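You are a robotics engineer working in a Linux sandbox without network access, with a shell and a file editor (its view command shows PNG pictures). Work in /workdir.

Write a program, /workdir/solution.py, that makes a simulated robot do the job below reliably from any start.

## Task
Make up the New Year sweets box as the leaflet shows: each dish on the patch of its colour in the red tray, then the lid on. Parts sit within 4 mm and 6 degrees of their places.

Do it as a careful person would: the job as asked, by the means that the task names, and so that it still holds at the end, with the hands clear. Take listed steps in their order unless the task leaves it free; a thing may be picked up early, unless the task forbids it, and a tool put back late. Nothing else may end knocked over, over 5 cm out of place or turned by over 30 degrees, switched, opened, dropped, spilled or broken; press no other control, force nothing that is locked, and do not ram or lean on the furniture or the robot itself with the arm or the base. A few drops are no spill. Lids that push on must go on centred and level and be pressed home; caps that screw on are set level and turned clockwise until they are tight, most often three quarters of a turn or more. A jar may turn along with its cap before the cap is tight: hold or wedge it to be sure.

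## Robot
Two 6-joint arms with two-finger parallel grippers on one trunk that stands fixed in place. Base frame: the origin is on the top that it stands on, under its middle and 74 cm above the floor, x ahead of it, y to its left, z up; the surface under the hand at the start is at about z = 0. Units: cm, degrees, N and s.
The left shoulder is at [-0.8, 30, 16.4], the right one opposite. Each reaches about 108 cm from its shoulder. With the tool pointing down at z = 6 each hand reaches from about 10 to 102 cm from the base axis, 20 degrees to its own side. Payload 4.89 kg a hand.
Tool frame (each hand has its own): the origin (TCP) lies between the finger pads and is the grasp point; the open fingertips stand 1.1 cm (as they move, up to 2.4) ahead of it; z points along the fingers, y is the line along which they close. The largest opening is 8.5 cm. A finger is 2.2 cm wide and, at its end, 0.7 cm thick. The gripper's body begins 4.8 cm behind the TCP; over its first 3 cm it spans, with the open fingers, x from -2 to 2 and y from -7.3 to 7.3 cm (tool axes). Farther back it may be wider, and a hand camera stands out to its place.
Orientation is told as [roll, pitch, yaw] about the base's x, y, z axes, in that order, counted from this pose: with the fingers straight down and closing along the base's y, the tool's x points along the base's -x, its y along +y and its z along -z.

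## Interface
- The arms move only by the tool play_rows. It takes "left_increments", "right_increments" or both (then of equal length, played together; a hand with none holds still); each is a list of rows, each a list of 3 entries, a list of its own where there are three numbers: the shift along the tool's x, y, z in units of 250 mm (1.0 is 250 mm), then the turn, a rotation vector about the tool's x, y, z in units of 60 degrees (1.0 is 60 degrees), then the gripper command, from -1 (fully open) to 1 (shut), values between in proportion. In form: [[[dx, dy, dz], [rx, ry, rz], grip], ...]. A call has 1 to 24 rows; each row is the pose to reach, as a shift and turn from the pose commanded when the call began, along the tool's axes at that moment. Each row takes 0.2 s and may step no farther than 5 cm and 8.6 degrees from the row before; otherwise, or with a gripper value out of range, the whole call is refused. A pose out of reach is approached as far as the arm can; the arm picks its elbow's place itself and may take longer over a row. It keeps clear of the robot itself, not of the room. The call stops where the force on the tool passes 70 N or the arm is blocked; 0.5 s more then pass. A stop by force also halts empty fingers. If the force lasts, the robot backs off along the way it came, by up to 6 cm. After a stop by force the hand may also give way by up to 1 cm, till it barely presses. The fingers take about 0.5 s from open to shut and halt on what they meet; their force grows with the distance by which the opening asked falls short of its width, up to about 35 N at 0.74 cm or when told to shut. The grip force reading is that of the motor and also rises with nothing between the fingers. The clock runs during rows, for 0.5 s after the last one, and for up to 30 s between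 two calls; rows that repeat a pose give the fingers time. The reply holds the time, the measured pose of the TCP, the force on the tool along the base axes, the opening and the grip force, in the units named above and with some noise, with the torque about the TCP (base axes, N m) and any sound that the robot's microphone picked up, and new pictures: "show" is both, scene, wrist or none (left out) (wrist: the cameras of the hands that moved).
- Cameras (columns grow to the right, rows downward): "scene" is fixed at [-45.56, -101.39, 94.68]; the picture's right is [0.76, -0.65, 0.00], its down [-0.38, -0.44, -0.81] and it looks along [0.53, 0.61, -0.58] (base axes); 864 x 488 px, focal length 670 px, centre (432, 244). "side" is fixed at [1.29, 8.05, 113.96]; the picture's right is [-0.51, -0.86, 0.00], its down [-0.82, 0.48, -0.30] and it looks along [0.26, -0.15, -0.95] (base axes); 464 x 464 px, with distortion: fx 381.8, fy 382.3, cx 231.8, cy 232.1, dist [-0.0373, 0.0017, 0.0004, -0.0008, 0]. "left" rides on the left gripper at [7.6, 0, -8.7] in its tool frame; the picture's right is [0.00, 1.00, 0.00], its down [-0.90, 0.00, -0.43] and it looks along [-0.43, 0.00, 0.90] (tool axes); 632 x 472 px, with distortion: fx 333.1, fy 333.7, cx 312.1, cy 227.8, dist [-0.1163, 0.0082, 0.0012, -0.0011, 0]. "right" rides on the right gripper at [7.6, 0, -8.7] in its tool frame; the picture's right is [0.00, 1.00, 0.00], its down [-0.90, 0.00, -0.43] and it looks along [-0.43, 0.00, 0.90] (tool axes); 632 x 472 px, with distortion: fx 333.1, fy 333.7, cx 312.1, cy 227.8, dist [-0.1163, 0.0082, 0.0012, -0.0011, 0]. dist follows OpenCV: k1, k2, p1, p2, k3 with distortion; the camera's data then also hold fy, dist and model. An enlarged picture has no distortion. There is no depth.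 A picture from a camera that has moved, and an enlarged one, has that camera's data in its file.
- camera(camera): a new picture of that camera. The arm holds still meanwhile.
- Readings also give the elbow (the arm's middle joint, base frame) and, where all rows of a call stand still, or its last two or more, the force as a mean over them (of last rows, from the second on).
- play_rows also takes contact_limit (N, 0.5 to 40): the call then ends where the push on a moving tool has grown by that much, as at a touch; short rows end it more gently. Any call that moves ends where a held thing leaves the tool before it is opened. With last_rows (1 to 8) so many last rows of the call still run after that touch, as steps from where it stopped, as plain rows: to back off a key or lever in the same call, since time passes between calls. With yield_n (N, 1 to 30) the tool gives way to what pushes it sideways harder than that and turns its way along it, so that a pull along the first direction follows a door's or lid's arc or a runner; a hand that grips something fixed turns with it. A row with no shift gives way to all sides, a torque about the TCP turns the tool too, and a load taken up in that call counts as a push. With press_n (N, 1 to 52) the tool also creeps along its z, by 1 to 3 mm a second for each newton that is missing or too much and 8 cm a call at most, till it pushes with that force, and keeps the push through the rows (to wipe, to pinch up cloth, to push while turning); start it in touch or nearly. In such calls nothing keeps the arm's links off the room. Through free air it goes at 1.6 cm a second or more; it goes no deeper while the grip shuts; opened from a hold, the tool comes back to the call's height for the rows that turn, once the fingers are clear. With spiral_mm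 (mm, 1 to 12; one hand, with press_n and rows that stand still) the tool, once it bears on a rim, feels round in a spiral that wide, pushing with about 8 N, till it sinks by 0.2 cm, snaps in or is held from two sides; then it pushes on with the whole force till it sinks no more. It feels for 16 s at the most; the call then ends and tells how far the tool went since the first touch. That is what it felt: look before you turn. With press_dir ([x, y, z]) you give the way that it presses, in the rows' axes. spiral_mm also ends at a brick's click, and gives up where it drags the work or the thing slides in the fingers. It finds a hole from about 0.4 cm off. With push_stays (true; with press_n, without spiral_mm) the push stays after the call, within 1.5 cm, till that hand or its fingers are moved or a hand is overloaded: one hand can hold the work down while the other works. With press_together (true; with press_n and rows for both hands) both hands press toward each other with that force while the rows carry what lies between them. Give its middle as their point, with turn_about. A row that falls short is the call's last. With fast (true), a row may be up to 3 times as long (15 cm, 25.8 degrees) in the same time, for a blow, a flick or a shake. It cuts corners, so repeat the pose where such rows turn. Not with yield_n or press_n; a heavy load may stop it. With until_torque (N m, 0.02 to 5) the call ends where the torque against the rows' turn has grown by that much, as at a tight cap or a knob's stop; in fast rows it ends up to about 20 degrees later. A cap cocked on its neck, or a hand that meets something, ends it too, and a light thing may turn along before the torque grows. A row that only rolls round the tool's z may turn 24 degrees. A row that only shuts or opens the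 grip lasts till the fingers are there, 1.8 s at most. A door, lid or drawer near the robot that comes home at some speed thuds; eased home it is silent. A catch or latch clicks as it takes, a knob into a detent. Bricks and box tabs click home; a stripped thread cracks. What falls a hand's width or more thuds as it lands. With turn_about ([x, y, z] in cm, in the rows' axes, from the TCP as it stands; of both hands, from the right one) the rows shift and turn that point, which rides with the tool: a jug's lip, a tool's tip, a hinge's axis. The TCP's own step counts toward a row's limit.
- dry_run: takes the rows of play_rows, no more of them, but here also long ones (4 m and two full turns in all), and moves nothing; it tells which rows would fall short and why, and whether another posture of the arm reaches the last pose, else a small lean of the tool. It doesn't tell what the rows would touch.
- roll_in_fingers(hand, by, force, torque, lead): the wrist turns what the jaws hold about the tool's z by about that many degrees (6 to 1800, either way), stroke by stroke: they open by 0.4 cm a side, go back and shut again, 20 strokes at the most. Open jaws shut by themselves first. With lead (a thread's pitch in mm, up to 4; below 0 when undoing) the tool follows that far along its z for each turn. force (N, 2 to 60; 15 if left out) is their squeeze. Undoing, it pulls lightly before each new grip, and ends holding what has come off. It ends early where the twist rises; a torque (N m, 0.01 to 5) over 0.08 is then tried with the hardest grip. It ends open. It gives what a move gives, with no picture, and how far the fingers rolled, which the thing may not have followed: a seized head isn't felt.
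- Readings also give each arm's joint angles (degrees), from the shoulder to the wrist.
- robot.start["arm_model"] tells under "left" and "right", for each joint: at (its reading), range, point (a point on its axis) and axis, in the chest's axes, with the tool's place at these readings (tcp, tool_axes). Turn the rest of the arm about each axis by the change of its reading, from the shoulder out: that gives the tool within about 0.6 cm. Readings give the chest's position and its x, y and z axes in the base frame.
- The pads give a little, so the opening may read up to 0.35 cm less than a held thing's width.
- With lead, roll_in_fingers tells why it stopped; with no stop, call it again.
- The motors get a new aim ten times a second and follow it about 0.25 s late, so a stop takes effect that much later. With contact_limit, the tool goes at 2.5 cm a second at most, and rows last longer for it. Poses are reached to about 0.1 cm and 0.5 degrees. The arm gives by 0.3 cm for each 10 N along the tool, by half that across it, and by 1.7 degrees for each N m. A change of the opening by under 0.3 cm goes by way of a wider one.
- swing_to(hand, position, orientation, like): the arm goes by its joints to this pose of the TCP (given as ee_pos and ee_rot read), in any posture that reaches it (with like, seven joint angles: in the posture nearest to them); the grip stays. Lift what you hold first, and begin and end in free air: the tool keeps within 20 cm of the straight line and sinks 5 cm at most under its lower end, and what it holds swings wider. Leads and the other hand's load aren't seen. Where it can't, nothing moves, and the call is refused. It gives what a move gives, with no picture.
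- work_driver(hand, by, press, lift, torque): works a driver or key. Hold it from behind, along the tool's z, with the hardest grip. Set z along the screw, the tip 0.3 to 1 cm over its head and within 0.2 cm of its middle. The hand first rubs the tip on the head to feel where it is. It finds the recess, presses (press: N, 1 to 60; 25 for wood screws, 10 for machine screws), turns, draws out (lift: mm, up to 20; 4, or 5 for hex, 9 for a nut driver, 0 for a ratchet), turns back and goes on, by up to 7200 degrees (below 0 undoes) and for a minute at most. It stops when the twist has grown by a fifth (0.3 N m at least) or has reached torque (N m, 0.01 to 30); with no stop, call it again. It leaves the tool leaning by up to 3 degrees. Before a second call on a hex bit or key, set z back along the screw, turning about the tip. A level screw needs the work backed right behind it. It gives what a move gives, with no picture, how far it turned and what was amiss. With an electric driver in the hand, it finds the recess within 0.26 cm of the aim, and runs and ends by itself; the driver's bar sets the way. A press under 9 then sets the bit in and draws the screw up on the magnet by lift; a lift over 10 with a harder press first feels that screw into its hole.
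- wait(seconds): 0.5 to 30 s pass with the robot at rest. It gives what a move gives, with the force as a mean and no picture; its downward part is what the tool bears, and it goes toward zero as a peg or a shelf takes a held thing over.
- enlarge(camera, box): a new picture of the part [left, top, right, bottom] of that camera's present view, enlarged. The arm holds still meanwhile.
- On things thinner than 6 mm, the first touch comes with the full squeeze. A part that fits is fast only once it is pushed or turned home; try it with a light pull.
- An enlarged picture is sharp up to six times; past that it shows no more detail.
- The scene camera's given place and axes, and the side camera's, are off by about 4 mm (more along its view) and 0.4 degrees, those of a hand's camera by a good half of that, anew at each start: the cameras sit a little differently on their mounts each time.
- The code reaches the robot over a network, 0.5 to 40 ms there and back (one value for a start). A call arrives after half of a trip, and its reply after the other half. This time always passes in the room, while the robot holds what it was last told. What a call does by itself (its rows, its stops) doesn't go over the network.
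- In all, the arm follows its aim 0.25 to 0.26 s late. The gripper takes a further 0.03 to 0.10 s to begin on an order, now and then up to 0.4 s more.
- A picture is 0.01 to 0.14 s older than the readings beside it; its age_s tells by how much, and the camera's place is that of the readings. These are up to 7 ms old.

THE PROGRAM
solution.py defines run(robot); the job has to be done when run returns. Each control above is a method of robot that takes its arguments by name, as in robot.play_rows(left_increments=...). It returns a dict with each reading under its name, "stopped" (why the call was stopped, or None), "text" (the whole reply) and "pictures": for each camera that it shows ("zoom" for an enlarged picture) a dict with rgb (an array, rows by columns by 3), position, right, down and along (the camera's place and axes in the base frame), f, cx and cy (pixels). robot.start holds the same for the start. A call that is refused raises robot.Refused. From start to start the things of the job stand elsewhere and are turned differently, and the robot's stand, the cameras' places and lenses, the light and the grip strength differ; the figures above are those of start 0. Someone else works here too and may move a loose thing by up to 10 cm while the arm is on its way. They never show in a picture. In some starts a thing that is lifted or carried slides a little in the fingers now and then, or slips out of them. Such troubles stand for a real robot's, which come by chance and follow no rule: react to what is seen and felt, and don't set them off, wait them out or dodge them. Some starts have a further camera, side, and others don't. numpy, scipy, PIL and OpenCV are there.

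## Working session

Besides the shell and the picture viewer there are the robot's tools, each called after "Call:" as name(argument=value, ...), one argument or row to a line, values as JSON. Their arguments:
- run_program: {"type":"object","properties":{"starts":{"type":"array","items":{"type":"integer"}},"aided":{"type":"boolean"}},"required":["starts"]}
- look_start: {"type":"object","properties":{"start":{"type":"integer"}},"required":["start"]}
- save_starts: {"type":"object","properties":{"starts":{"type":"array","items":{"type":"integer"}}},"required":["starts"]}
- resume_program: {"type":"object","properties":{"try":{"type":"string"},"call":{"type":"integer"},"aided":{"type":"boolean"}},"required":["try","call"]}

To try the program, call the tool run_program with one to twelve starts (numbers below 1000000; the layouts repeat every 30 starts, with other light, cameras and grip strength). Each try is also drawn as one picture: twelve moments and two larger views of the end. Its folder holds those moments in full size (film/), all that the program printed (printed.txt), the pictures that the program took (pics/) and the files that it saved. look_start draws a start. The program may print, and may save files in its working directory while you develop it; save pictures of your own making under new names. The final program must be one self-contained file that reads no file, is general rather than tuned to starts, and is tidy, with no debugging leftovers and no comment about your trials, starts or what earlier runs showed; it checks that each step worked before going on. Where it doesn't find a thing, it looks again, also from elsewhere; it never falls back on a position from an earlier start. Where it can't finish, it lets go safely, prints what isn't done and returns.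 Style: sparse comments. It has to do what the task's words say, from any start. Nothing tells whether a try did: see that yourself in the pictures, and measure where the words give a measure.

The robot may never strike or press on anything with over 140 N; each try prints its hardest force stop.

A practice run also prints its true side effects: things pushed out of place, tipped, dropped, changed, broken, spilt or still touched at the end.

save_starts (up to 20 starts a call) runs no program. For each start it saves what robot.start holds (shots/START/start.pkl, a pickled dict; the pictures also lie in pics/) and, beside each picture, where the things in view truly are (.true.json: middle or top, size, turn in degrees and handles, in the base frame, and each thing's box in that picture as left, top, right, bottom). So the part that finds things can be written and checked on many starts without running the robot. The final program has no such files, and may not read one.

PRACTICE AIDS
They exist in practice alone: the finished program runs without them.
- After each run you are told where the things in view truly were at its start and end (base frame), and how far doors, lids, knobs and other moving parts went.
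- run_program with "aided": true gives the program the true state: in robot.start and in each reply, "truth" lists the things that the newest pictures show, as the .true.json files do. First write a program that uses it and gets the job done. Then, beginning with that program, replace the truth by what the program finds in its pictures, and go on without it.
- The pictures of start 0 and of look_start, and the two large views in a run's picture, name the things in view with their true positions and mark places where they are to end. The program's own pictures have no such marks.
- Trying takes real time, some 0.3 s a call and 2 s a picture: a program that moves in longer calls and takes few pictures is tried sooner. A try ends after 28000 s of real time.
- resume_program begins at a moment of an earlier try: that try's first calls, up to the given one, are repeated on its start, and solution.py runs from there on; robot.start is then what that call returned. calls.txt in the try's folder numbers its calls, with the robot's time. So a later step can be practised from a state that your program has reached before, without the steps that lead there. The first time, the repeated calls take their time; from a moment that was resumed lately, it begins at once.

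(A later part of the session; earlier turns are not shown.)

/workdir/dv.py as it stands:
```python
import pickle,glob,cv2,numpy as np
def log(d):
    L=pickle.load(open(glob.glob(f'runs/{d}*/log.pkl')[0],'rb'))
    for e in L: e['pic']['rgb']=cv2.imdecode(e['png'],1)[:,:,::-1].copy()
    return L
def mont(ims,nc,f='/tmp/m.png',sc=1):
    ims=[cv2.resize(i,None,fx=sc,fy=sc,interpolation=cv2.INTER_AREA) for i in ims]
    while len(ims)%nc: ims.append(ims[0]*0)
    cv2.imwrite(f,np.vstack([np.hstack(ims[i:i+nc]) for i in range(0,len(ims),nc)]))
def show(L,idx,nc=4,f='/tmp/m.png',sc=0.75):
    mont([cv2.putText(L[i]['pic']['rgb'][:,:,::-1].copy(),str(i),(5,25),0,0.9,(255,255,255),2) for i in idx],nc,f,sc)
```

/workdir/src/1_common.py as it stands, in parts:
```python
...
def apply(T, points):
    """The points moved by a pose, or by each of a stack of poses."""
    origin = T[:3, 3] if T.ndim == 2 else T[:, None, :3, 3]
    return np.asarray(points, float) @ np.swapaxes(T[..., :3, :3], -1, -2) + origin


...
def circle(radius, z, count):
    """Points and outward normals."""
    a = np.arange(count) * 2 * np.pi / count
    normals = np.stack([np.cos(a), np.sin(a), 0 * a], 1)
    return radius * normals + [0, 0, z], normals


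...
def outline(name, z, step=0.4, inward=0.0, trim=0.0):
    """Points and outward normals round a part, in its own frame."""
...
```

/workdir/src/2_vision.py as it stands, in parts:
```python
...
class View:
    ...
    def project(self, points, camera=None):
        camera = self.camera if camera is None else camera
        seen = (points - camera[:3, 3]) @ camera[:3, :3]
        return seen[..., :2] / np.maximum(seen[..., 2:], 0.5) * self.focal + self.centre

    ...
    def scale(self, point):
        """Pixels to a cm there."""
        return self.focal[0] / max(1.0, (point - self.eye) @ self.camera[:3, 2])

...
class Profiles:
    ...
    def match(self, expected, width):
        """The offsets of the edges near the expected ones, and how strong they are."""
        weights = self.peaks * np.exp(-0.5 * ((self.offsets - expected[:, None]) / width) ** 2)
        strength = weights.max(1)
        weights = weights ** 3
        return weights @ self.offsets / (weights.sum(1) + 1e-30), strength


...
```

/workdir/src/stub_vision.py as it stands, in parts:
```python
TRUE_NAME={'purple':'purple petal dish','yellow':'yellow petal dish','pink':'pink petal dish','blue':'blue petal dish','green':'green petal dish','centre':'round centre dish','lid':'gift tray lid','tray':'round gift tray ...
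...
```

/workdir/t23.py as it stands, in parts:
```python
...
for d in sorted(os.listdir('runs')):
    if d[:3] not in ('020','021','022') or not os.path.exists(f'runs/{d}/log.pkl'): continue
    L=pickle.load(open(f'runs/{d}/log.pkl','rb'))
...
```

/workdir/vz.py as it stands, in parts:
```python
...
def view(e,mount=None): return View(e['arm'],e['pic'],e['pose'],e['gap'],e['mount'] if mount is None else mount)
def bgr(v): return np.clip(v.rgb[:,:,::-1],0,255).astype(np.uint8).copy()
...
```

Call:
run_program(
  starts=[19,20,21,22,23,24],
  aided=true,
)

```text
start 19: the program ran to its end; ended at 3259 s after 956 calls; force stops 0; side effects: none; picture: runs/024_start19/film.png
truly, at the start (base frame, cm): pink petal dish middle [-0.4, -13.4, 1.9], turned 86.0 degrees; yellow petal dish middle [22.6, 45.3, 1.9], turned -139.0 degrees; green petal dish middle [40.2, 26.7, 1.9], turned -118.0 degrees; blue petal dish middle [15.1, -21.0, 1.9], turned 94.0 degrees; purple petal dish middle [2.4, 19.9, 1.9], turned -157.0 degrees; round centre dish middle [18.7, 27.6, 1.9], turned 132.0 degrees; gift tray lid middle [35.3, -23.6, 3.6], turned -88.0 degrees; leaflet middle [57.4, 7.0, 13.3], turned -90.0 degrees; round gift tray middle [27.0, 7.0, 1.1], turned -90.0 degrees
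truly, at the end (base frame, cm): pink petal dish middle [42.9, 7.5, 2.9], turned 101.0 degrees; yellow petal dish middle [28.9, 12.6, 2.5], turned 72.0 degrees; green petal dish middle [40.2, 26.7, 1.9], turned -118.0 degrees; blue petal dish middle [15.1, -21.0, 1.9], turned 94.0 degrees; purple petal dish middle [28.8, 1.5, 2.5], turned -72.0 degrees; round centre dish middle [18.7, 27.6, 1.9], turned 132.0 degrees; gift tray lid middle [35.3, -23.6, 3.6], turned -88.0 degrees
] t=3030 call 901 look left recover/inspect/views_of [48.7 14.6 20.8] gap 0.0
    target pink NOT SEEN
  [249] t=3041 call 904 look left recover/inspect/views_round [39.   5.9 19.1] gap 0.0
    target pink NOT SEEN
  [250] t=3055 call 907 look left recover/inspect/views_round [49.8  0.4 17.8] gap 0.0
    target pink NOT SEEN
  [251] t=3070 call 910 look left recover/inspect/views_round [49.7 23.9 17.7] gap 0.0
    target pink NOT SEEN
  [252] t=3083 call 913 look left recover/inspect/views_round [38.8 18.4 19.2] gap 0.0
    target pink NOT SEEN
  [253] t=3097 call 917 look left inspect/<genexpr>/tour [38.  31.  34.1] gap 0.0
    target pink NOT SEEN
  [254] t=3110 call 920 look left inspect/<genexpr>/tour [34. 12. 34.] gap 0.0
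    target pink NOT SEEN
  [255] t=3119 call 923 look left inspect/<genexpr>/tour [26.  12.1 32.1] gap 0.0
    target pink NOT SEEN
  [256] t=3130 call 926 look left inspect/<genexpr>/tour [36.1 33.  31.8] gap 0.0
      saw pink [47.93 11.67  4.08] yaw -78.4 tilt 95.5 ASKEW m 0.6 off seat 16.03 100.2  ERR [3.19 3.71 0.94] yaw -179.4 tilt 95.5/90
  [257] t=3142 call 929 look left recover/inspect/views_of [50.7 11.6 20.8] gap 0.0
    target pink NOT SEEN
  [258] t=3153 call 932 look left recover/inspect/views_of [48.3 11.6 32.7] gap 0.0
    target pink NOT SEEN
  [259] t=3166 call 935 look left recover/inspect/views_of [49.3  9.3 20.8] gap 0.0
    target pink NOT SEEN
  [260] t=3182 call 939 look left recover/inspect/views_of [49.3 14.1 20.9] gap 0.0
    target pink NOT SEEN
  [261] t=3194 call 942 look left recover/inspect/views_round [39.5  5.5 19.5] gap 0.0
    target pink NOT SEEN
  [262] t=3209 call 945 look left recover/inspect/views_round [50.3 -0.2 17.9] gap 0.0
    target pink NOT SEEN
  [263] t=3227 call 948 look left recover/inspect/views_round [50.4 23.6 18. ] gap 0.0
      saw pink [47.74 11.35  3.86] yaw 23.9 tilt 82.5 ASKEW m 0.7 off seat 15.70 83.1  ERR [2.97 3.55 1.13] yaw -77.1 tilt 82.5/90
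  [264] t=3242 call 951 look left recover/inspect/views_round [39.3 17.6 19.2] gap 0.0
    target pink NOT SEEN
review [] t=3242
  [265] t=3252 call 954 look left recover/review/views_of [28.6  7.  22.7] gap 0.0
      saw purple [28.78  1.33  0.6 ] yaw -72.1 tilt 0.0  m 4.5 off seat 0.03 0.0  ERR [-0.04 -0.09  0.  ] yaw -0.1 tilt 0.0/0
      saw yellow [28.85 12.67  0.6 ] yaw 71.5 tilt 0.0  m 6.8 off seat 0.06 0.4  ERR [-0.08 -0.01  0.  ] yaw -0.5 tilt 0.0/0
Not done: pink, blue, green, centre, lid
real 6287 s cpu 2295 s looks 266

start 20: the program ran to its end; ended at 1444 s after 543 calls; force stops 0; side effects: none; picture: runs/024_start20/film.png
truly, at the start (base frame, cm): pink petal dish middle [5.8, -16.6, 1.9], turned 50.0 degrees; yellow petal dish middle [34.5, 26.3, 1.9], turned 54.0 degrees; green petal dish middle [43.7, 38.8, 1.9], turned 143.0 degrees; blue petal dish middle [29.0, -49.3, 1.9], turned 84.0 degrees; purple petal dish middle [16.8, 16.3, 1.9], turned 41.0 degrees; round centre dish middle [55.8, 24.1, 1.9], turned 78.0 degrees; gift tray lid middle [40.4, -29.0, 3.6], turned -89.0 degrees; leaflet middle [62.4, -3.0, 13.3], turned -90.0 degrees
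truly, at the end (base frame, cm): pink petal dish middle [5.8, -16.6, 1.9], turned 50.0 degrees; yellow petal dish middle [34.5, 26.3, 1.9], turned 54.0 degrees; green petal dish middle [43.7, 38.8, 1.9], turned 143.0 degrees; blue petal dish middle [29.0, -49.3, 1.9], turned 84.0 degrees; purple petal dish middle [30.1, -20.0, 2.9], turned 48.0 degrees; round centre dish middle [55.8, 24.1, 1.9], turned 78.0 degrees; gift tray lid middle [40.4, -29.0, 3.6], turned -89.0 degrees
look left inspect/<genexpr>/tour [32.1 23.9 32. ] gap 0.0
    target purple NOT SEEN
  [133] t=1268 call 478 look right inspect/<genexpr>/tour [ 44.  -39.7  33.8] gap 8.01
    target purple NOT SEEN
  [134] t=1271 call 481 look right inspect/<genexpr>/tour [ 49.8 -25.8  35.9] gap 8.01
    target purple NOT SEEN
  [135] t=1283 call 484 look right inspect/<genexpr>/tour [ 20.  -12.   32.1] gap 8.01
    target purple NOT SEEN
  [136] t=1293 call 487 look right inspect/<genexpr>/tour [ 32.1 -24.1  32. ] gap 8.01
    target purple NOT SEEN
the purple part was not found
inspect ['purple'] t=1293
  [137] t=1302 call 490 look right inspect/<genexpr>/tour [ 38.1 -31.   33.9] gap 8.01
    target purple NOT SEEN
  [138] t=1311 call 493 look right inspect/<genexpr>/tour [ 34.  -11.9  33.9] gap 8.01
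    target purple NOT SEEN
  [139] t=1320 call 496 look right inspect/<genexpr>/tour [ 26.1 -11.9  32. ] gap 8.01
    target purple NOT SEEN
  [140] t=1329 call 499 look right inspect/<genexpr>/tour [ 35.9 -33.   31.7] gap 8.01
    target purple NOT SEEN
  [141] t=1341 call 504 look left inspect/<genexpr>/tour [38.1 30.9 33.8] gap 0.0
    target purple NOT SEEN
  [142] t=1349 call 507 look left inspect/<genexpr>/tour [33.9 11.9 34. ] gap 0.0
    target purple NOT SEEN
  [143] t=1360 call 510 look left inspect/<genexpr>/tour [26.  12.1 32.1] gap 0.0
    target purple NOT SEEN
  [144] t=1369 call 513 look left inspect/<genexpr>/tour [36.1 33.  31.8] gap 0.0
    target purple NOT SEEN
  [145] t=1379 call 518 look right inspect/<genexpr>/tour [ 44.1 -39.8  34.2] gap 8.01
    target purple NOT SEEN
  [146] t=1382 call 521 look right inspect/<genexpr>/tour [ 50.1 -26.   35.9] gap 8.01
    target purple NOT SEEN
  [147] t=1394 call 524 look right inspect/<genexpr>/tour [ 20.1 -12.   31.9] gap 8.01
    target purple NOT SEEN
  [148] t=1404 call 527 look right inspect/<genexpr>/tour [ 32.  -24.1  32.2] gap 8.01
    target purple NOT SEEN
  [149] t=1415 call 532 look left inspect/<genexpr>/tour [44.  39.8 34. ] gap 0.0
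    target purple NOT SEEN
  [150] t=1419 call 535 look left inspect/<genexpr>/tour [50.  26.  36.1] gap 0.0
    target purple NOT SEEN
  [151] t=1430 call 538 look left inspect/<genexpr>/tour [20.  12.  31.8] gap 0.0
    target purple NOT SEEN
  [152] t=1440 call 541 look left inspect/<genexpr>/tour [32.1 24.1 31.8] gap 0.0
    target purple NOT SEEN
the purple part was not found
Not done: purple, yellow, pink, blue, green, centre, lid
real 3000 s cpu 928 s looks 153

start 21: the program ran to its end; ended at 1251 s after 657 calls; force stops 0; side effects: none; picture: runs/024_start21/film.png
truly, at the start (base frame, cm): pink petal dish middle [21.6, -20.3, 1.9], turned 118.0 degrees; yellow petal dish middle [22.7, 38.3, 1.9], turned 113.0 degrees; green petal dish middle [38.2, 27.0, 1.9], turned 92.0 degrees; blue petal dish middle [19.4, -34.6, 1.9], turned -156.0 degrees; purple petal dish middle [23.1, 20.9, 1.9], turned -82.0 degrees; round centre dish middle [49.4, 33.7, 1.9], turned 156.0 degrees; gift tray lid middle [40.7, -22.7, 3.6], turned -100.0 degrees; leaflet middle [62.4, 2.0, 13.3], turned -90.0 degrees; round gift tray middle [32.0, 2.0, 1.1], turned -90.0 degrees
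truly, at the end (base frame, cm): pink petal dish middle [37.9, 2.1, 2.5], turned 0.0 degrees; yellow petal dish middle [33.8, 7.6, 2.5], turned 71.0 degrees; green petal dish middle [27.3, 5.5, 2.5], turned 145.0 degrees; blue petal dish middle [27.3, -1.5, 2.5], turned -144.0 degrees; purple petal dish middle [33.9, -3.5, 2.5], turned -74.0 degrees; round centre dish middle [32.0, 1.9, 4.1], turned 145.0 degrees; gift tray lid middle [40.7, -22.7, 3.6], turned -100.0 degrees
. ] gap 0.0
    target centre NOT SEEN
  [151] t=1156 call 617 look left inspect/<genexpr>/views_of [35.2  2.4 17.9] gap 0.0
    target centre NOT SEEN
review [] t=1156
  [152] t=1161 call 620 look left recover/review/views_of [33.6  2.  22.7] gap 0.0
      saw blue [27.17 -1.61  0.6 ] yaw -143.3 tilt 0.0  m 3.6 off seat 0.08 0.6  ERR [-0.06 -0.06  0.  ] yaw 0.7 tilt 0.0/0
      saw green [27.21  5.56  0.6 ] yaw 144.5 tilt 0.0  m 5.2 off seat 0.09 0.4  ERR [-0.02  0.01  0.  ] yaw -0.5 tilt 0.0/0
      saw pink [37.97  2.09  0.6 ] yaw -0.1 tilt 0.0  m 4.0 off seat 0.07 0.3  ERR [-0.01 -0.01 -0.  ] yaw -0.1 tilt 0.0/0
      saw purple [33.87 -3.65  0.6 ] yaw -73.7 tilt 0.0  m 4.8 off seat 0.04 1.8  ERR [-0.06 -0.07  0.  ] yaw 0.3 tilt 0.0/0
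      saw yellow [33.8   7.69  0.6 ] yaw 71.2 tilt 0.0  m 5.4 off seat 0.04 0.9  ERR [-0.02  0.01  0.  ] yaw 0.2 tilt 0.0/0
pick ['centre'] t=1161
slide ['centre'] t=1161
  [153] t=1169 call 623 look left advance/slide/confirm [33.7  3.6 14.8] gap 0.0
    target centre NOT SEEN
inspect ['centre'] t=1169
  [154] t=1175 call 626 look left confirm/inspect/views_of [35.1  2.4 18. ] gap 0.0
    target centre NOT SEEN
  [155] t=1180 call 629 look left confirm/inspect/views_of [32.8  2.2 29.7] gap 0.0
    target centre NOT SEEN
  [156] t=1186 call 632 look left confirm/inspect/views_of [33.8 -0.2 18.1] gap 0.0
    target centre NOT SEEN
  [157] t=1196 call 636 look left confirm/inspect/views_of [33.8  4.8 18. ] gap 0.0
    target centre NOT SEEN
  [158] t=1205 call 640 look left confirm/inspect/views_round [23.3 -5.6 15. ] gap 0.0
    target centre NOT SEEN
  [159] t=1213 call 643 look left confirm/inspect/views_round [34.8 -9.4 15. ] gap 0.0
      saw centre [30.81  5.43  7.52] yaw -23.4 tilt 127.8 ASKEW m 0.6 off seat 7.83 142.8  ERR [-0.85  2.06  2.26] yaw -0.0 tilt 127.8/121
  [160] t=1221 call 646 look left confirm/inspect/views_round [43.  -0.1 20. ] gap 0.0
    target centre NOT SEEN
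  [161] t=1227 call 649 look left confirm/inspect/views_round [43.  10.9 19.8] gap 0.0
      saw centre [32.53  2.72  1.01] yaw -24.8 tilt 3.6 ASKEW m 1.0 off seat 0.97 3.6  ERR [ 0.47  0.92 -1.19] yaw -0.0 tilt 3.6/121
  [162] t=1234 call 652 look left confirm/inspect/views_round [34.9 14.6 14.9] gap 0.0
    target centre NOT SEEN
  [163] t=1242 call 655 look left inspect/<genexpr>/views_of [31.4  2.7 18.1] gap 0.0
    target centre NOT SEEN
the centre part was not where it had been seen
Not done: centre, lid
real 2508 s cpu 594 s looks 164

start 22: the program ran to its end; ended at 1237 s after 576 calls; force stops 0; side effects: none; picture: runs/024_start22/film.png
truly, at the start (base frame, cm): pink petal dish middle [21.8, -24.5, 1.9], turned 104.0 degrees; yellow petal dish middle [26.9, 43.1, 1.9], turned 34.0 degrees; green petal dish middle [33.9, 20.2, 1.9], turned 126.0 degrees; blue petal dish middle [23.6, -43.4, 1.9], turned 178.0 degrees; purple petal dish middle [38.0, 33.1, 1.9], turned -162.0 degrees; round centre dish middle [53.0, 43.1, 1.9], turned -42.0 degrees; gift tray lid middle [49.5, -36.1, 3.6], turned 101.0 degrees; leaflet middle [58.7, 9.3, 13.3], turned -89.0 degrees; round gift tray middle [32.0, 2.0, 1.1], turned -90.0 degrees
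truly, at the end (base frame, cm): pink petal dish middle [37.9, 2.0, 2.5], turned 0.0 degrees; yellow petal dish middle [33.9, 7.6, 2.5], turned 72.0 degrees; green petal dish middle [27.2, 5.3, 2.5], turned 143.0 degrees; blue petal dish middle [27.3, -1.5, 2.5], turned -144.0 degrees; purple petal dish middle [33.9, -3.6, 2.5], turned -72.0 degrees; round centre dish middle [39.2, 15.2, 2.9], turned -26.0 degrees; gift tray lid middle [49.5, -36.1, 3.6], turned 101.0 degrees
.78  2.86 21.32] [] F [0.8, -0.4, 0.2] M [-0.01, 0.04, -0.01] gap 6.41  []
  [136] t=1108 call 526 look right advance/inspect/views_of [40.8  2.9 21.3] gap 6.41
    target centre NOT SEEN
  [137] t=1113 call 529 look right advance/inspect/views_of [37.9  2.5 33. ] gap 6.41
      saw centre [71.32 -9.09  6.56] yaw -137.6 tilt 17.0 ASKEW m 0.8 off seat 41.25 17.1  ERR [ 31.66 -23.98   5.47] yaw -0.0 tilt 17.0/90
  [138] t=1120 call 532 look right advance/inspect/views_of [39.   0.3 21.1] gap 6.41
    target centre NOT SEEN
  [139] t=1130 call 536 look right advance/inspect/views_of [38.8  5.1 21.1] gap 6.41
    target centre NOT SEEN
  [140] t=1137 call 539 look right inspect/<genexpr>/views_of [ 62.1 -25.1  27.9] gap 6.41
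    target centre NOT SEEN
pick ['centre'] t=1137
slide ['centre'] t=1137
inspect ['centre'] t=1137
  [141] t=1146 call 542 look right slide/inspect/views_of [ 61.9 -25.2  27.5] gap 6.41
    target centre NOT SEEN
  [142] t=1158 call 546 look right inspect/<genexpr>/tour [ 38.  -31.   34.1] gap 6.41
    target centre NOT SEEN
  [143] t=1164 call 549 look right inspect/<genexpr>/tour [ 34.2 -12.   34. ] gap 6.41
      saw centre [37.54  2.09  5.43] yaw -142.4 tilt 69.9 ASKEW m 0.9 off seat 7.34 69.9  ERR [ -2.77 -11.72   3.18] yaw -0.0 tilt 69.9/90
  [144] t=1171 call 552 look right slide/inspect/views_of [40.1  2.2 22.2] gap 6.41
    target centre NOT SEEN
  [145] t=1176 call 555 look right slide/inspect/views_of [38.1  2.  34.2] gap 6.41
      saw centre [38.42  3.08  3.81] yaw -145.2 tilt 82.8 ASKEW m 1.9 off seat 7.24 82.9  ERR [ -1.86 -10.58   1.15] yaw -0.0 tilt 82.8/90
  [146] t=1182 call 558 look right slide/inspect/views_of [38.8 -0.2 22.1] gap 6.41
    target centre NOT SEEN
  [147] t=1192 call 562 look right slide/inspect/views_of [38.9  4.6 22.2] gap 6.41
    target centre NOT SEEN
  [148] t=1200 call 565 look right slide/inspect/views_round [30.  -3.1 19.1] gap 6.41
    target centre NOT SEEN
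  [149] t=1209 call 568 look right slide/inspect/views_round [40.9 -9.  17.7] gap 6.41
    target centre NOT SEEN
  [150] t=1219 call 571 look right slide/inspect/views_round [40.8 15.  17.7] gap 6.41
    target centre NOT SEEN
  [151] t=1227 call 574 look right slide/inspect/views_round [29.8  9.4 19.2] gap 6.41
    target centre NOT SEEN
no way to get at the centre part
    play right to [ 36. -27.  58.] at [ 36.49 -26.99  58.07] [] F [-0.3, 0.2, 0.0] M [0.0, 0.0, -0.01] gap 6.41  []
Not done: centre, lid
real 2540 s cpu 619 s looks 152

start 23: the program ran to its end; ended at 802 s after 490 calls; force stops 0; side effects: none; picture: runs/024_start23/film.png
truly, at the start (base frame, cm): pink petal dish middle [14.1, -13.4, 1.9], turned 95.0 degrees; yellow petal dish middle [28.5, 27.0, 1.9], turned 77.0 degrees; green petal dish middle [47.1, 27.9, 1.9], turned -86.0 degrees; blue petal dish middle [14.2, -27.5, 1.9], turned -122.0 degrees; purple petal dish middle [14.3, 13.8, 1.9], turned 177.0 degrees; round centre dish middle [57.7, 36.8, 1.9], turned -92.0 degrees; gift tray lid middle [41.8, -24.9, 3.6], turned -91.0 degrees; leaflet middle [62.4, 2.0, 13.3], turned -90.0 degrees; round gift tray middle [32.0, 2.0, 1.1], turned -90.0 degrees
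truly, at the end (base frame, cm): pink petal dish middle [37.8, 2.0, 2.5], turned 0.0 degrees; yellow petal dish middle [33.8, 7.6, 2.5], turned 72.0 degrees; green petal dish middle [27.3, 5.4, 2.5], turned 144.0 degrees; blue petal dish middle [27.3, -1.4, 2.5], turned -144.0 degrees; purple petal dish middle [33.9, -3.5, 2.5], turned -72.0 degrees; round centre dish middle [31.9, 2.0, 2.5], turned -92.0 degrees; gift tray lid middle [33.9, -1.6, 6.6], turned -89.0 degrees
.06] yaw -0.0 tilt 20.2/19
the lid part lies otherwise than it had been seen
pick ['lid'] t=749
  [110] t=751 call 460 look right advance/pick/confirm [34.5 -5.4 17.3] gap 5.16
      saw lid [34.13  0.03  3.25] yaw -100.5 tilt 22.1 ASKEW m 1.7 off seat 3.96 22.1  ERR [ 0.35  0.38 -0.01] yaw -0.0 tilt 22.1/19
  [111] t=756 call 462 look right advance/pick/confirm [34.4 -3.5 12.3] gap 5.16
      saw lid [36.21 -1.19  0.6 ] yaw -100.5 tilt 0.0  m 1.1 off seat 5.30 0.0  ERR [ 2.31  0.51 -2.4 ] yaw -0.0 tilt 0.0/19
the lid part lies otherwise than it had been seen
pick ['lid'] t=762
  [112] t=765 call 468 look right advance/pick/confirm [36.4 -1.2 15.8] gap 5.17
      saw lid [35.4  -2.57  0.6 ] yaw -100.5 tilt 0.0  m 1.2 off seat 5.73 0.0  ERR [ 1.5  -0.87 -2.4 ] yaw -0.0 tilt 0.0/19
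the lid part lies otherwise than it had been seen
pick ['lid'] t=765
  [113] t=769 call 471 look right advance/pick/confirm [35.4 -2.5 15.7] gap 5.17
      saw lid [33.94 -0.37  2.54] yaw -103.6 tilt 19.7 ASKEW m 1.9 off seat 3.64 19.8  ERR [ 0.46  0.19 -0.67] yaw -0.0 tilt 19.7/19
the lid part lies otherwise than it had been seen
pick ['lid'] t=769
  [114] t=774 call 474 look right advance/pick/confirm [35.7 -5.2 16.7] gap 5.17
      saw lid [35.32 -1.52  0.6 ] yaw -103.6 tilt 0.0  m 1.4 off seat 4.87 0.0  ERR [ 1.42  0.18 -2.4 ] yaw -0.0 tilt 0.0/19
the lid part lies otherwise than it had been seen
pick ['lid'] t=774
  [115] t=779 call 477 look right advance/pick/confirm [35.2 -1.4 15.8] gap 5.17
      saw lid [34.19 -1.76  1.57] yaw -104.4 tilt 10.7 ASKEW m 1.7 off seat 4.50 10.7  ERR [ 0.8  -0.49 -1.49] yaw -0.0 tilt 10.7/19
the lid part lies otherwise than it had been seen
pick ['lid'] t=779
  [116] t=783 call 480 look right advance/pick/confirm [36.4 -3.7 16.4] gap 5.17
      saw lid [35.17 -2.08  0.6 ] yaw -104.4 tilt 0.0  m 1.4 off seat 5.22 0.0  ERR [ 1.27 -0.38 -2.4 ] yaw -0.0 tilt 0.0/19
  [117] t=787 call 482 look right advance/pick/confirm [35.1 -2.1 10.4] gap 5.17
      saw lid [35.76 -0.93  1.96] yaw -102.9 tilt 15.0 ASKEW m 1.3 off seat 4.97 15.1  ERR [ 1.28 -0.06 -1.17] yaw -0.0 tilt 15.0/19
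the lid part lies otherwise than it had been seen
pick ['lid'] t=792
  [118] t=795 call 488 look right advance/pick/confirm [33.4 -4.  16.5] gap 5.15
      saw lid [33.47 -0.35  3.14] yaw -103.4 tilt 19.8 ASKEW m 1.8 off seat 3.79 19.9  ERR [ 0.08  0.14 -0.07] yaw -0.0 tilt 19.8/19
the lid part lies otherwise than it had been seen
Not done: lid
real 1624 s cpu 325 s looks 119

start 24: the program ran to its end; ended at 1419 s after 531 calls; force stops 0; side effects: none; picture: runs/024_start24/film.png
truly, at the start (base frame, cm): pink petal dish middle [10.9, -8.5, 1.9], turned 9.0 degrees; yellow petal dish middle [30.8, 36.3, 1.9], turned -9.0 degrees; green petal dish middle [32.4, 20.6, 1.9], turned -177.0 degrees; blue petal dish middle [11.3, -26.7, 1.9], turned -128.0 degrees; purple petal dish middle [11.8, 8.8, 1.9], turned -158.0 degrees; round centre dish middle [45.8, 28.9, 1.9], turned -46.0 degrees; gift tray lid middle [38.5, -26.8, 3.6], turned -93.0 degrees; leaflet middle [62.4, 2.0, 13.3], turned -90.0 degrees; round gift tray middle [32.0, 2.0, 1.1], turned -90.0 degrees
truly, at the end (base frame, cm): pink petal dish middle [10.9, -8.5, 1.9], turned 9.0 degrees; yellow petal dish middle [30.8, 36.3, 1.9], turned -9.0 degrees; green petal dish middle [32.4, 20.6, 1.9], turned -177.0 degrees; blue petal dish middle [11.3, -26.7, 1.9], turned -128.0 degrees; purple petal dish middle [18.4, 9.2, 1.9], turned 104.0 degrees; round centre dish middle [45.8, 28.9, 1.9], turned -46.0 degrees; gift tray lid middle [38.5, -26.8, 3.6], turned -93.0 degrees
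NOT SEEN
  [126] t=1223 call 461 look right inspect/<genexpr>/tour [ 32.  -24.1  31.9] gap 4.52
    target purple NOT SEEN
  [127] t=1233 call 466 look left inspect/<genexpr>/tour [44.  40.1 34.1] gap 0.0
    target purple NOT SEEN
  [128] t=1239 call 469 look left inspect/<genexpr>/tour [50. 26. 36.] gap 0.0
    target purple NOT SEEN
  [129] t=1253 call 472 look left inspect/<genexpr>/tour [20. 12. 32.] gap 0.0
    target purple NOT SEEN
  [130] t=1263 call 475 look left inspect/<genexpr>/tour [32. 24. 32.] gap 0.0
    target purple NOT SEEN
the purple part was not found
inspect ['purple'] t=1263
  [131] t=1270 call 478 look left inspect/<genexpr>/tour [38. 31. 34.] gap 0.0
    target purple NOT SEEN
  [132] t=1279 call 481 look left inspect/<genexpr>/tour [34.  12.  33.9] gap 0.0
    target purple NOT SEEN
  [133] t=1287 call 484 look left inspect/<genexpr>/tour [26.1 12.  32.1] gap 0.0
    target purple NOT SEEN
  [134] t=1297 call 487 look left inspect/<genexpr>/tour [36.  32.9 31.8] gap 0.0
    target purple NOT SEEN
  [135] t=1311 call 492 look right inspect/<genexpr>/tour [ 37.9 -31.   34. ] gap 4.52
    target purple NOT SEEN
  [136] t=1319 call 495 look right inspect/<genexpr>/tour [ 33.9 -12.   33.9] gap 4.52
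    target purple NOT SEEN
  [137] t=1328 call 498 look right inspect/<genexpr>/tour [ 26.1 -12.   32.1] gap 4.52
    target purple NOT SEEN
  [138] t=1338 call 501 look right inspect/<genexpr>/tour [ 36. -33.  32.] gap 4.52
    target purple NOT SEEN
  [139] t=1352 call 506 look left inspect/<genexpr>/tour [44.  40.1 34.1] gap 0.0
    target purple NOT SEEN
  [140] t=1355 call 509 look left inspect/<genexpr>/tour [50.1 26.  36. ] gap 0.0
    target purple NOT SEEN
  [141] t=1369 call 512 look left inspect/<genexpr>/tour [19.9 12.  32. ] gap 0.0
    target purple NOT SEEN
  [142] t=1378 call 515 look left inspect/<genexpr>/tour [32. 24. 32.] gap 0.0
    target purple NOT SEEN
  [143] t=1388 call 520 look right inspect/<genexpr>/tour [ 44.1 -40.   34. ] gap 4.52
    target purple NOT SEEN
  [144] t=1391 call 523 look right inspect/<genexpr>/tour [ 50.  -26.   36.1] gap 4.52
    target purple NOT SEEN
  [145] t=1402 call 526 look right inspect/<genexpr>/tour [ 20.  -12.   31.9] gap 4.52
    target purple NOT SEEN
  [146] t=1411 call 529 look right inspect/<genexpr>/tour [ 31.9 -24.   32. ] gap 4.52
    target purple NOT SEEN
the purple part was not found
Not done: purple, yellow, pink, blue, green, centre, lid
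real 2971 s cpu 903 s looks 147
```

```bash
cd /workdir; cat > sq.py <<'E'
import sys,re
for d in sys.argv[1:]:
    print('==',d); out=[]; on=False; idx=''
    for l in open(f'runs/{d}/printed.txt'):
        l=l.rstrip()
        if 'INJECTED' in l: on=True; out.append('\n'+l[9:]+' |'); continue
        if not on: continue
        m=re.match(r'  \[(\d+)\].* (\S+) \[',l)
        if m: idx=m.group(1)+{'views_of':'o','views_round':'r','tour':'t','confirm':'c'}.get(m.group(2).split('/')[-1],''); rev='review/views' in l; continue
        if 'NOT SEEN' in l: out.append(idx+'-'); continue
        m=re.match(r'.*saw (\w+) .* m ([\d.]+) .*ERR \[(.*)\] yaw (\S+) tilt (\S+)/(\S+)',l)
        if m:
            e=sum(float(x)**2 for x in m.group(3).split())**.5
            if not rev: out.append(f'{idx}(m{m.group(2)} e{e:.1f} {float(m.group(5)):.0f}/{m.group(6)})')
            continue
        if 'saw' in l: out.append(idx+'(?)'); continue
        m=re.match(r'(pick|slide|stand_up|put_down|place|insert) ',l)
        if m:
            out.append(m.group(1).upper())
            if m.group(1)=='insert': on=False
        elif l.startswith('the ') or l.startswith('no '): out.append('<'+' '.join(l.split()[3:7])+'>')
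    s=' '.join(out); s=re.sub(r'(\d+[a-z]?-) (?:\d+[a-z]?- ){2,}(\d+[a-z]?-)',r'\1..\2',s)
    print('\n'.join(x[:1100] for x in s.split('\n')))
E
python3 sq.py 024_start{19,20,21,22,23,24}
```

```text
== 024_start19

drop purple z 5.7 off -2.2 -0.9 | <has slipped from the> 20o(m4.9 e0.2 5/0) PICK 22c(m5.4 e0.1 1/0) 23c(m5.0 e0.1 1/0) PLACE INSERT 
drop yellow z 5.7 off -0.5 0.6 | <has slipped from the> 31o(m6.1 e0.6 0/7) PICK 33c(m6.0 e0.1 7/7) 34c(m5.1 e0.1 7/7) PLACE INSERT 
drop pink z 5.7 off 4.6 2.2 | <has slipped from the> 49o-..71t- <was not found> 72t-..87t- <was not found> 88t-..96t- 97t(m0.7 e4.6 89/90) 98o-..113t- 114t(m0.7 e4.6 89/90) 115o-..120r- 121r(m0.7 e5.2 84/90) 122r- STAND_UP <has slipped from the> 123o-..128r- 129r(m0.8 e4.8 87/90) 130r- STAND_UP 132o-..137r- 138r(m0.7 e4.7 85/90) 139r- <get at the pink> STAND_UP 140o-..150t- 151t(m0.8 e7.0 94/90) 152o-..159r- <was not found> 160t(m0.6 e5.9 99/90) 161o-..168r- 169t(m0.7 e5.6 98/90) 170o-..177r- <was not found> 178t- 179t- 180t- 181t(m0.7 e5.5 93/90) 182o-..189r- 190t(m0.6 e6.2 98/90) 191o-..196r- 197r(m0.6 e7.6 88/90) 198r- STAND_UP <has slipped from the> 199o-..206r- 207t(m0.7 e5.3 98/90) 208o-..215r- <was not found> 216t-..223t- 224t(m0.6 e4.6 88/90) 225o-..235t- 236t(m0.7 e5.2 94/90) 237o-..242r- 243r(m0.7 e5.1 84/90) 244r- STAND_UP <has slipped from the> 245o-..255t- 256t(m0.6 e5.0 96/90) 257o-..262r- 263r(m0.7 e4.8 82/90) 264r-
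== 024_start20

drop purple z 5.7 off 3.0 -5.1 | <has slipped from the> 22o-..29r- 30r(m0.6 e0.5 92/90) STAND_UP 32o-..56t- <was not found> 57t-..72t- <was not found> 73t-..88t- <was not found> 89t-..104t- <was not found> 105t-..120t- <was not found> 121t-..136t- <was not found> 137t-..152t- <was not found>
== 024_start21

drop centre z 5.7 off 6.3 0.0 | <has slipped from the> 54o(m3.8 e1.0 12/0) 55o-..62r- 63r(m0.6 e2.6 42/0) 64r(m1.1 e0.0 0/0) PICK SLIDE 65o(m2.2 e3.0 27/0) 66o(m2.5 e3.2 7/0) 67o(m3.0 e2.5 21/0) <get at the centre> PICK 68c(m2.5 e3.4 24/0) <lies otherwise than it> PICK 69c(m2.3 e2.2 30/0) <lies otherwise than it> PICK 70c(m1.1 e4.8 14/0) <lies otherwise than it> PICK 71c(m3.3 e1.7 20/0) <lies otherwise than it> PICK 72c(m3.2 e0.0 0/0) <lies otherwise than it> PICK 73c(m3.5 e0.0 1/0) 74c(m3.5 e0.0 0/0) PLACE 
drop centre z 5.7 off 9.8 0.0 | <has slipped from the> 76o(m1.2 e0.1 0/180) PICK 78c(m1.3 e0.1 0/180) 79c- 80o(m1.7 e0.1 0/180) <was not where it> PICK 81c(m1.2 e0.1 0/180) 82c- 83o(m1.7 e0.1 0/180) <was not where it> PICK 84c(m1.3 e0.1 0/180) 85c- 86o(m1.6 e0.2 0/180) <was not where it> PICK 87c- 88o(m1.6 e0.1 0/180) <was not where it> PICK 89c(m1.3 e0.1 0/180) 90c- 91o(m1.5 e0.2 0/180) <was not where it> PICK 92c(m1.4 e0.1 0/180) 93c- 94o(m1.8 e0.2 0/180) <was not where it> PICK 95c(m1.3 e0.1 0/180) 96c- 97o(m1.7 e0.1 0/180) <was not where it> PICK 98c(m1.3 e0.1 0/180) 99c- 100o(m1.4 e0.2 0/180) <was not where it> PICK 101c(m1.4 e0.1 0/180) 102c- 103o(m1.7 e0.2 0/180) <was not where it> PICK 104c(m1.3 e0.1 0/180) 105c- 106o(m1.5 e0.1 0/180) <was not where it> PICK 107c(m1.3 e0.1 0/180) 108c- 109o(m1.4 e0.2 0/180) <was not where it> PICK 110c(m1.3 e0.1 0/180) 111c- 112o(m1.4 e0.2 0/180) <was not where it> PICK 113c(m1.3 e0.1 0/180) 114c- 115o(m1.5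 e0.1 0/180) <was not where it> PICK 116c(m1.3 e0.1 0/180) 117c(m1.0 e0.1 0/180) PLACE 
drop centre z 5.7 off 2.4 0.0 | <has slipped from the> 119o(m2.2 e1.0 4/180) 120o(m1.9 e0.2 8/180) 121o(m0.8 e0.5 23/180) 122o(m1.1 e2.0 21/180) 123r(m0.9 e1.1 3/180) 124r(m0.8 e2.9 8/180) 125r(m2.1 e2.1 76/180) 126r(m0.7 e3.9 7/180) 127r(m0.7 e1.1 1/180) 128r(m1.0 e2.2 4/180) 129o- 130o(m4.9 e0.0 0/0) 130o(m4.5 e0.1 0/0) 130o(m1.5 e0.0 0/0) PICK 131c(m1.5 e0.1 7/180) 132c(m1.9 e0.5 1/180) <lies otherwise than it> PICK 133c(m1.6 e0.3 10/180) 134c(m1.7 e0.3 2/180) <lies otherwise than it> PICK 135c(m1.5 e1.5 8/180) 136c(m1.3 e0.5 3/180) <lies otherwise than it> PICK 137c(m1.5 e1.0 3/180) 138c(m1.2 e0.5 7/180) <lies otherwise than it> PICK 139c(m1.6 e1.8 63/180) <lies otherwise than it> PICK 140c(m0.8 e2.2 120/180) <lies otherwise than it> STAND_UP <has slipped from the> 141o(m0.7 e3.1 111/121) 142o- 143o(m0.6 e2.4 101/121) 144o(m0.8 e2.2 35/121) 145r- 146r(m0.6 e3.6 125/121) 147r- 148r(m1.1 e1.3 8/121) 149r- 150r- 151o- PICK SLIDE 153c-..158r- 159r(m0.6 e3.2 128/121) 160r- 161r(m1.0 e1.6 4/121) 162r- 163o- <was not where it>
== 024_start22

drop centre z 5.7 off 5.1 0.0 | <has slipped from the> 52o(m3.5 e1.2 23/0) 53o- 54o- 55o(m0.8 e3.5 92/0) 56o- 57o- 58r(m0.6 e8.5 48/0) 59r- 60r- 61r- 62r(m1.5 e0.0 0/0) 63o- PICK 64c(m3.6 e0.0 0/0) <lies otherwise than it> PICK SLIDE 65o(m3.4 e1.2 10/0) <get at the centre> PICK SLIDE 66c(m2.3 e1.9 17/0) <lies otherwise than it> PICK SLIDE 67o(m3.3 e1.7 5/0) <get at the centre> PICK SLIDE 68o(m3.7 e1.1 3/0) <get at the centre> PICK SLIDE 69c(m2.2 e0.8 15/0) <lies otherwise than it> PICK SLIDE 70c(m1.7 e2.2 42/0) <lies otherwise than it> PICK SLIDE 71c(m1.4 e3.2 72/0) <lies otherwise than it> STAND_UP <has slipped from the> 72o(m2.6 e2.9 7/0) PICK SLIDE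 73o(m3.4 e0.9 3/0) <get at the centre> PICK SLIDE 74o(m3.5 e0.4 11/0) <get at the centre> PICK SLIDE 75c(m3.2 e0.2 2/0) <lies otherwise than it> PICK SLIDE 76o(m3.2 e0.5 21/0) <get at the centre> PICK SLIDE 77c(m2.6 e0.8 20/0) 78(m2.8 e1.1 41/0) PICK SLIDE 79c(m2.6 e0.8 33/0) <lies otherwise than it> PICK SLIDE 80c(m2.6 e2.3 16/0) <lies otherwise than it> PICK SLIDE 81o(m3.4 e1.1 10/0) <get at the centre> PICK SLIDE 82c(m2.6 e0.9 15/0) 
== 024_start23

drop lid z 5.7 off 16.8 0.0 | <has slipped from the> 62o(m2.6 e0.7 9/14) PICK 63c(m2.5 e0.6 12/14) 64c(m2.0 e0.6 15/14) <lies otherwise than it> PICK 65c(m2.5 e0.3 13/14) 66c(m2.2 e0.5 19/14) <lies otherwise than it> PICK 67c(m2.9 e0.3 14/14) 68c(m2.5 e0.3 14/14) <lies otherwise than it> PICK 69c(m1.8 e2.6 0/14) <lies otherwise than it> PICK 70c(m1.6 e2.1 2/14) 71c(m1.8 e0.6 15/14) <lies otherwise than it> PICK 72c(m2.5 e0.1 14/14) <lies otherwise than it> PICK 73c(m3.9 e0.1 14/14) 74c(m1.1 e2.9 0/14) <lies otherwise than it> PICK 75c(m1.2 e2.8 0/14) 76c(m1.6 e1.1 14/14) <lies otherwise than it> PICK 77c(m2.3 e0.4 18/14) 78c(m3.0 e0.1 14/14) <lies otherwise than it> PICK 79c(m1.7 e2.6 0/14) <lies otherwise than it> PICK 80c(m1.5 e2.1 2/14) 81c(m1.5 e1.1 14/14) <lies otherwise than it> PICK 82c(m1.4 e2.9 0/14) <lies otherwise than it> PICK 83c(m1.5 e2.3 3/14) 84c(m1.7 e0.5 12/14) <lies otherwise than it> PICK 85c(m2.7 e0.1 13/14) 86c- 87o(m3.3 e0.1 14/14) <was not where it> PICK 88c(m2.7 e0.3 13/14) 89c(m2.6 e0.2 14/14) PLACE 
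drop lid z 5.7 off 12.2 0.0 | <has slipped from the> 91o(m2.1 e1.6 10/15) 92o(m3.4 e1.1 13/15) 93o(m1.4 e2.8 0/15) PICK 94c(m1.6 e2.4 4/15) 95c(m1.5 e1.9 8/15) <lies otherwise than it> PICK 96c(m1.9 e2.4 6/15) 97c(m1.3 e2.7 0/15) <lies otherwise than it> PICK 98c(m1.8 e2.2 4/15) 99c(m1.3 e2.7 1/15) <lies otherwise than it> PICK 100c(m2.0 e0.8 13/15) <lies otherwise than it> PICK 101c(m2.9 e0.1 16/15) <lies otherwise than it> PICK 102c(m3.6 e0.2 15/15) 103c(m2.6 e0.3 17/15) PLACE 
drop lid z 5.7 off 3.8 0.0 | <has slipped from the> 105o(m2.2 e0.4 13/19) 106o(m3.1 e0.2 19/19) 107o(m2.1 e0.4 9/19) PICK 108c(m1.8 e0.7 16/19) 109c(m1.9 e0.5 20/19) <lies otherwise than it> PICK 110c(m1.7 e0.5 22/19) 111c(m1.1 e3.4 0/19) <lies otherwise than it> PICK 112c(m1.2 e3.0 0/19) <lies otherwise than it> PICK 113c(m1.9 e0.8 20/19) <lies otherwise than it> PICK 114c(m1.4 e2.8 0/19) <lies otherwise than it> PICK 115c(m1.7 e1.8 11/19) <lies otherwise than it> PICK 116c(m1.4 e2.7 0/19) 117c(m1.3 e1.7 15/19) <lies otherwise than it> PICK 118c(m1.8 e0.2 20/19) <lies otherwise than it>
== 024_start24

drop purple z 3.4 off 4.4 0.0 | <has slipped from the> 18o-..24r- 25r(m0.7 e0.3 92/90) 26r- STAND_UP PUT_DOWN 28o-..50t- <was not found> 51t-..66t- <was not found> 67t-..82t- <was not found> 83t-..98t- <was not found> 99t-..114t- <was not found> 115t-..130t- <was not found> 131t-..146t- <was not found>
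```

```bash
cd /workdir; export OMP_NUM_THREADS=1 OPENBLAS_NUM_THREADS=1; cat > cases.py <<'E'
from vz import *
CASES=[('024_start19','pink',range(49,60)),('024_start19','pink',range(115,123)),('024_start20','purple',range(22,31)),('024_start20','purple',range(32,41)),
('024_start21','centre',range(54,65)),('024_start21','centre',range(119,130)),('024_start21','centre',range(141,151)),('024_start22','centre',range(52,63)),
('024_start24','purple',range(18,27)),('024_start24','purple',range(28,37)),('024_start23','lid',(62,63,65,69,87)),('024_start23','lid',(91,92,93,94)),('024_start23','lid',(105,106,107,108)),
('023_start13','centre',(74,75,76,77)),('023_start6','yellow',range(34,50)),('023_start16','green',range(54,70))]
_L={}
def load(d):
    if d not in _L: _L.clear(); _L[d]=pickle.load(open(f'runs/{d}/log.pkl','rb'))
    return _L[d]
def getv(d,i):
    e=load(d)[i]; e=dict(e,pic=dict(e['pic'],rgb=cv2.imdecode(e['png'],1)[:,:,::-1].copy())); return view(e)
def truth(d,n,idx): return [t for i in idx for t in load(d)[i]['truth'] if t['name']==TRUE_NAME[n]][0]
def wire(v,n,P,c,label,S=230,r=7):
    r=12 if n=='lid' else r
    im=bgr(v); p=v.project(np.array([c]))[0]; h=r*v.scale(np.array(c)); k=S/(2*h)
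    A=np.array([[k,0,S/2-k*p[0]],[0,k,S/2-k*p[1]]]); im=cv2.warpAffine(np.clip(im*1.35,0,255).astype(np.uint8),A,(S,S),flags=cv2.INTER_CUBIC)
    if P is not None:
      for z,col in ((0,(255,0,0)),(4.2 if n=='lid' else 3.8,(255,255,255))):
        for q in v.project(apply(P,outline(n,z,0.6)[0])):
            q=A@np.r_[q,1]; cv2.circle(im,(int(q[0]*8),int(q[1]*8)),9,col,-1,cv2.LINE_AA,3)
    return cv2.putText(im,label,(3,16),0,0.5,(255,255,255),1,cv2.LINE_AA)
E
cat > t29.py <<'E'
from cases import *
L=load('024_start22')
for i,e in enumerate(L):
    t=[t for t in e['truth'] if t['name']==TRUE_NAME['centre']]
    if i>82 and t: print(i,e['stack'][-1][-5:],t[0]['tilt'],end='; ')
ims=[]
for d,n,idx in [CASES[k] for k in (0,2,3,5,6,7,8,9)]:
    t=truth(d,n,idx); print(d,n,t); r=[i for i in idx if load(d)[i]['stack'][-1]=='views_round']; r=[idx[0]]+r
    row=[wire(getv(d,i),n,None,t['centre'],f'{d[-2:]}:{i} {t["tilt"]}',260) for i in r[:7]]; ims+=row+[row[0]*0]*(7-len(row))
mont(ims,7)
E
python3 t29.py
```

```text
83 nfirm 0; 84 ws_of 0; 85 nfirm 0; 86 slide 0; 87 nfirm 0; 88 ws_of 0; 89 nfirm 0; 90 nfirm 0; 91 slide 90; 92 ws_of 90; 93 ws_of 90; 94 ws_of 90; 95 ws_of 90; 96 round 90; 97 round 90; 98 round 90; 99 round 90; 100 round 90; 101 round 90; 102 ws_of 90; 103 ws_of 90; 104 ws_of 90; 105 ws_of 90; 106 round 90; 107 round 90; 108 round 90; 109 round 90; 110 round 90; 111 ws_of 90; 112 ws_of 90; 113 ws_of 90; 114 ws_of 90; 115 ws_of 90; 116 round 90; 117 round 90; 118 round 90; 119 tour 90; 120 tour 90; 121 ws_of 90; 122 ws_of 90; 123 ws_of 90; 124 ws_of 90; 125 round 90; 126 round 90; 127 round 90; 128 round 90; 129 round 90; 130 tour 90; 131 tour 90; 132 tour 90; 133 tour 90; 134 tour 90; 135 tour 90; 136 ws_of 90; 137 ws_of 90; 138 ws_of 90; 139 ws_of 90; 140 ws_of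 90; 141 ws_of 90; 142 tour 90; 143 tour 90; 144 ws_of 90; 145 ws_of 90; 146 ws_of 90; 147 ws_of 90; 148 round 90; 149 round 90; 150 round 90; 151 round 90; 024_start19 pink {'name': 'pink petal dish', 'centre': [42.3, 8.6, 2.9], 'size': [5.9, 9.9, 3.8], 'yaw': -74.0, 'tilt': 90, 'foot_top_z': [-0.5, 6.3]}
024_start20 purple {'name': 'purple petal dish', 'centre': [30.1, -20.0, 2.9], 'size': [5.9, 9.9, 3.8], 'yaw': 48.0, 'tilt': 90, 'foot_top_z': [-0.5, 6.3]}
024_start20 purple {'name': 'purple petal dish', 'centre': [30.1, -20.0, 2.9], 'size': [5.9, 9.9, 3.8], 'yaw': 48.0, 'tilt': 90, 'foot_top_z': [-0.5, 6.3]}
024_start21 centre {'name': 'round centre dish', 'centre': [33.0, 4.2, 6.3], 'size': [5.8, 5.8, 3.8], 'yaw': 130.0, 'tilt': 180, 'foot_top_z': [4.4, 8.2]}
024_start21 centre {'name': 'round centre dish', 'centre': [32.0, 1.9, 4.1], 'size': [5.8, 5.8, 3.8], 'yaw': 145.0, 'tilt': 121, 'foot_top_z': [-0.4, 8.5]}
024_start22 centre {'name': 'round centre dish', 'centre': [34.7, 6.8, 6.3], 'size': [5.8, 5.8, 3.8], 'yaw': -43.0, 'tilt': 0, 'foot_top_z': [4.4, 8.2]}
024_start24 purple {'name': 'purple petal dish', 'centre': [36.3, -10.2, 2.9], 'size': [5.9, 9.9, 3.8], 'yaw': -170.0, 'tilt': 90, 'foot_top_z': [-0.5, 6.3]}
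024_start24 purple {'name': 'purple petal dish', 'centre': [18.4, 9.2, 1.9], 'size': [5.9, 9.9, 3.8], 'yaw': 104.0, 'tilt': 180, 'foot_top_z': [0.0, 3.8]}
```

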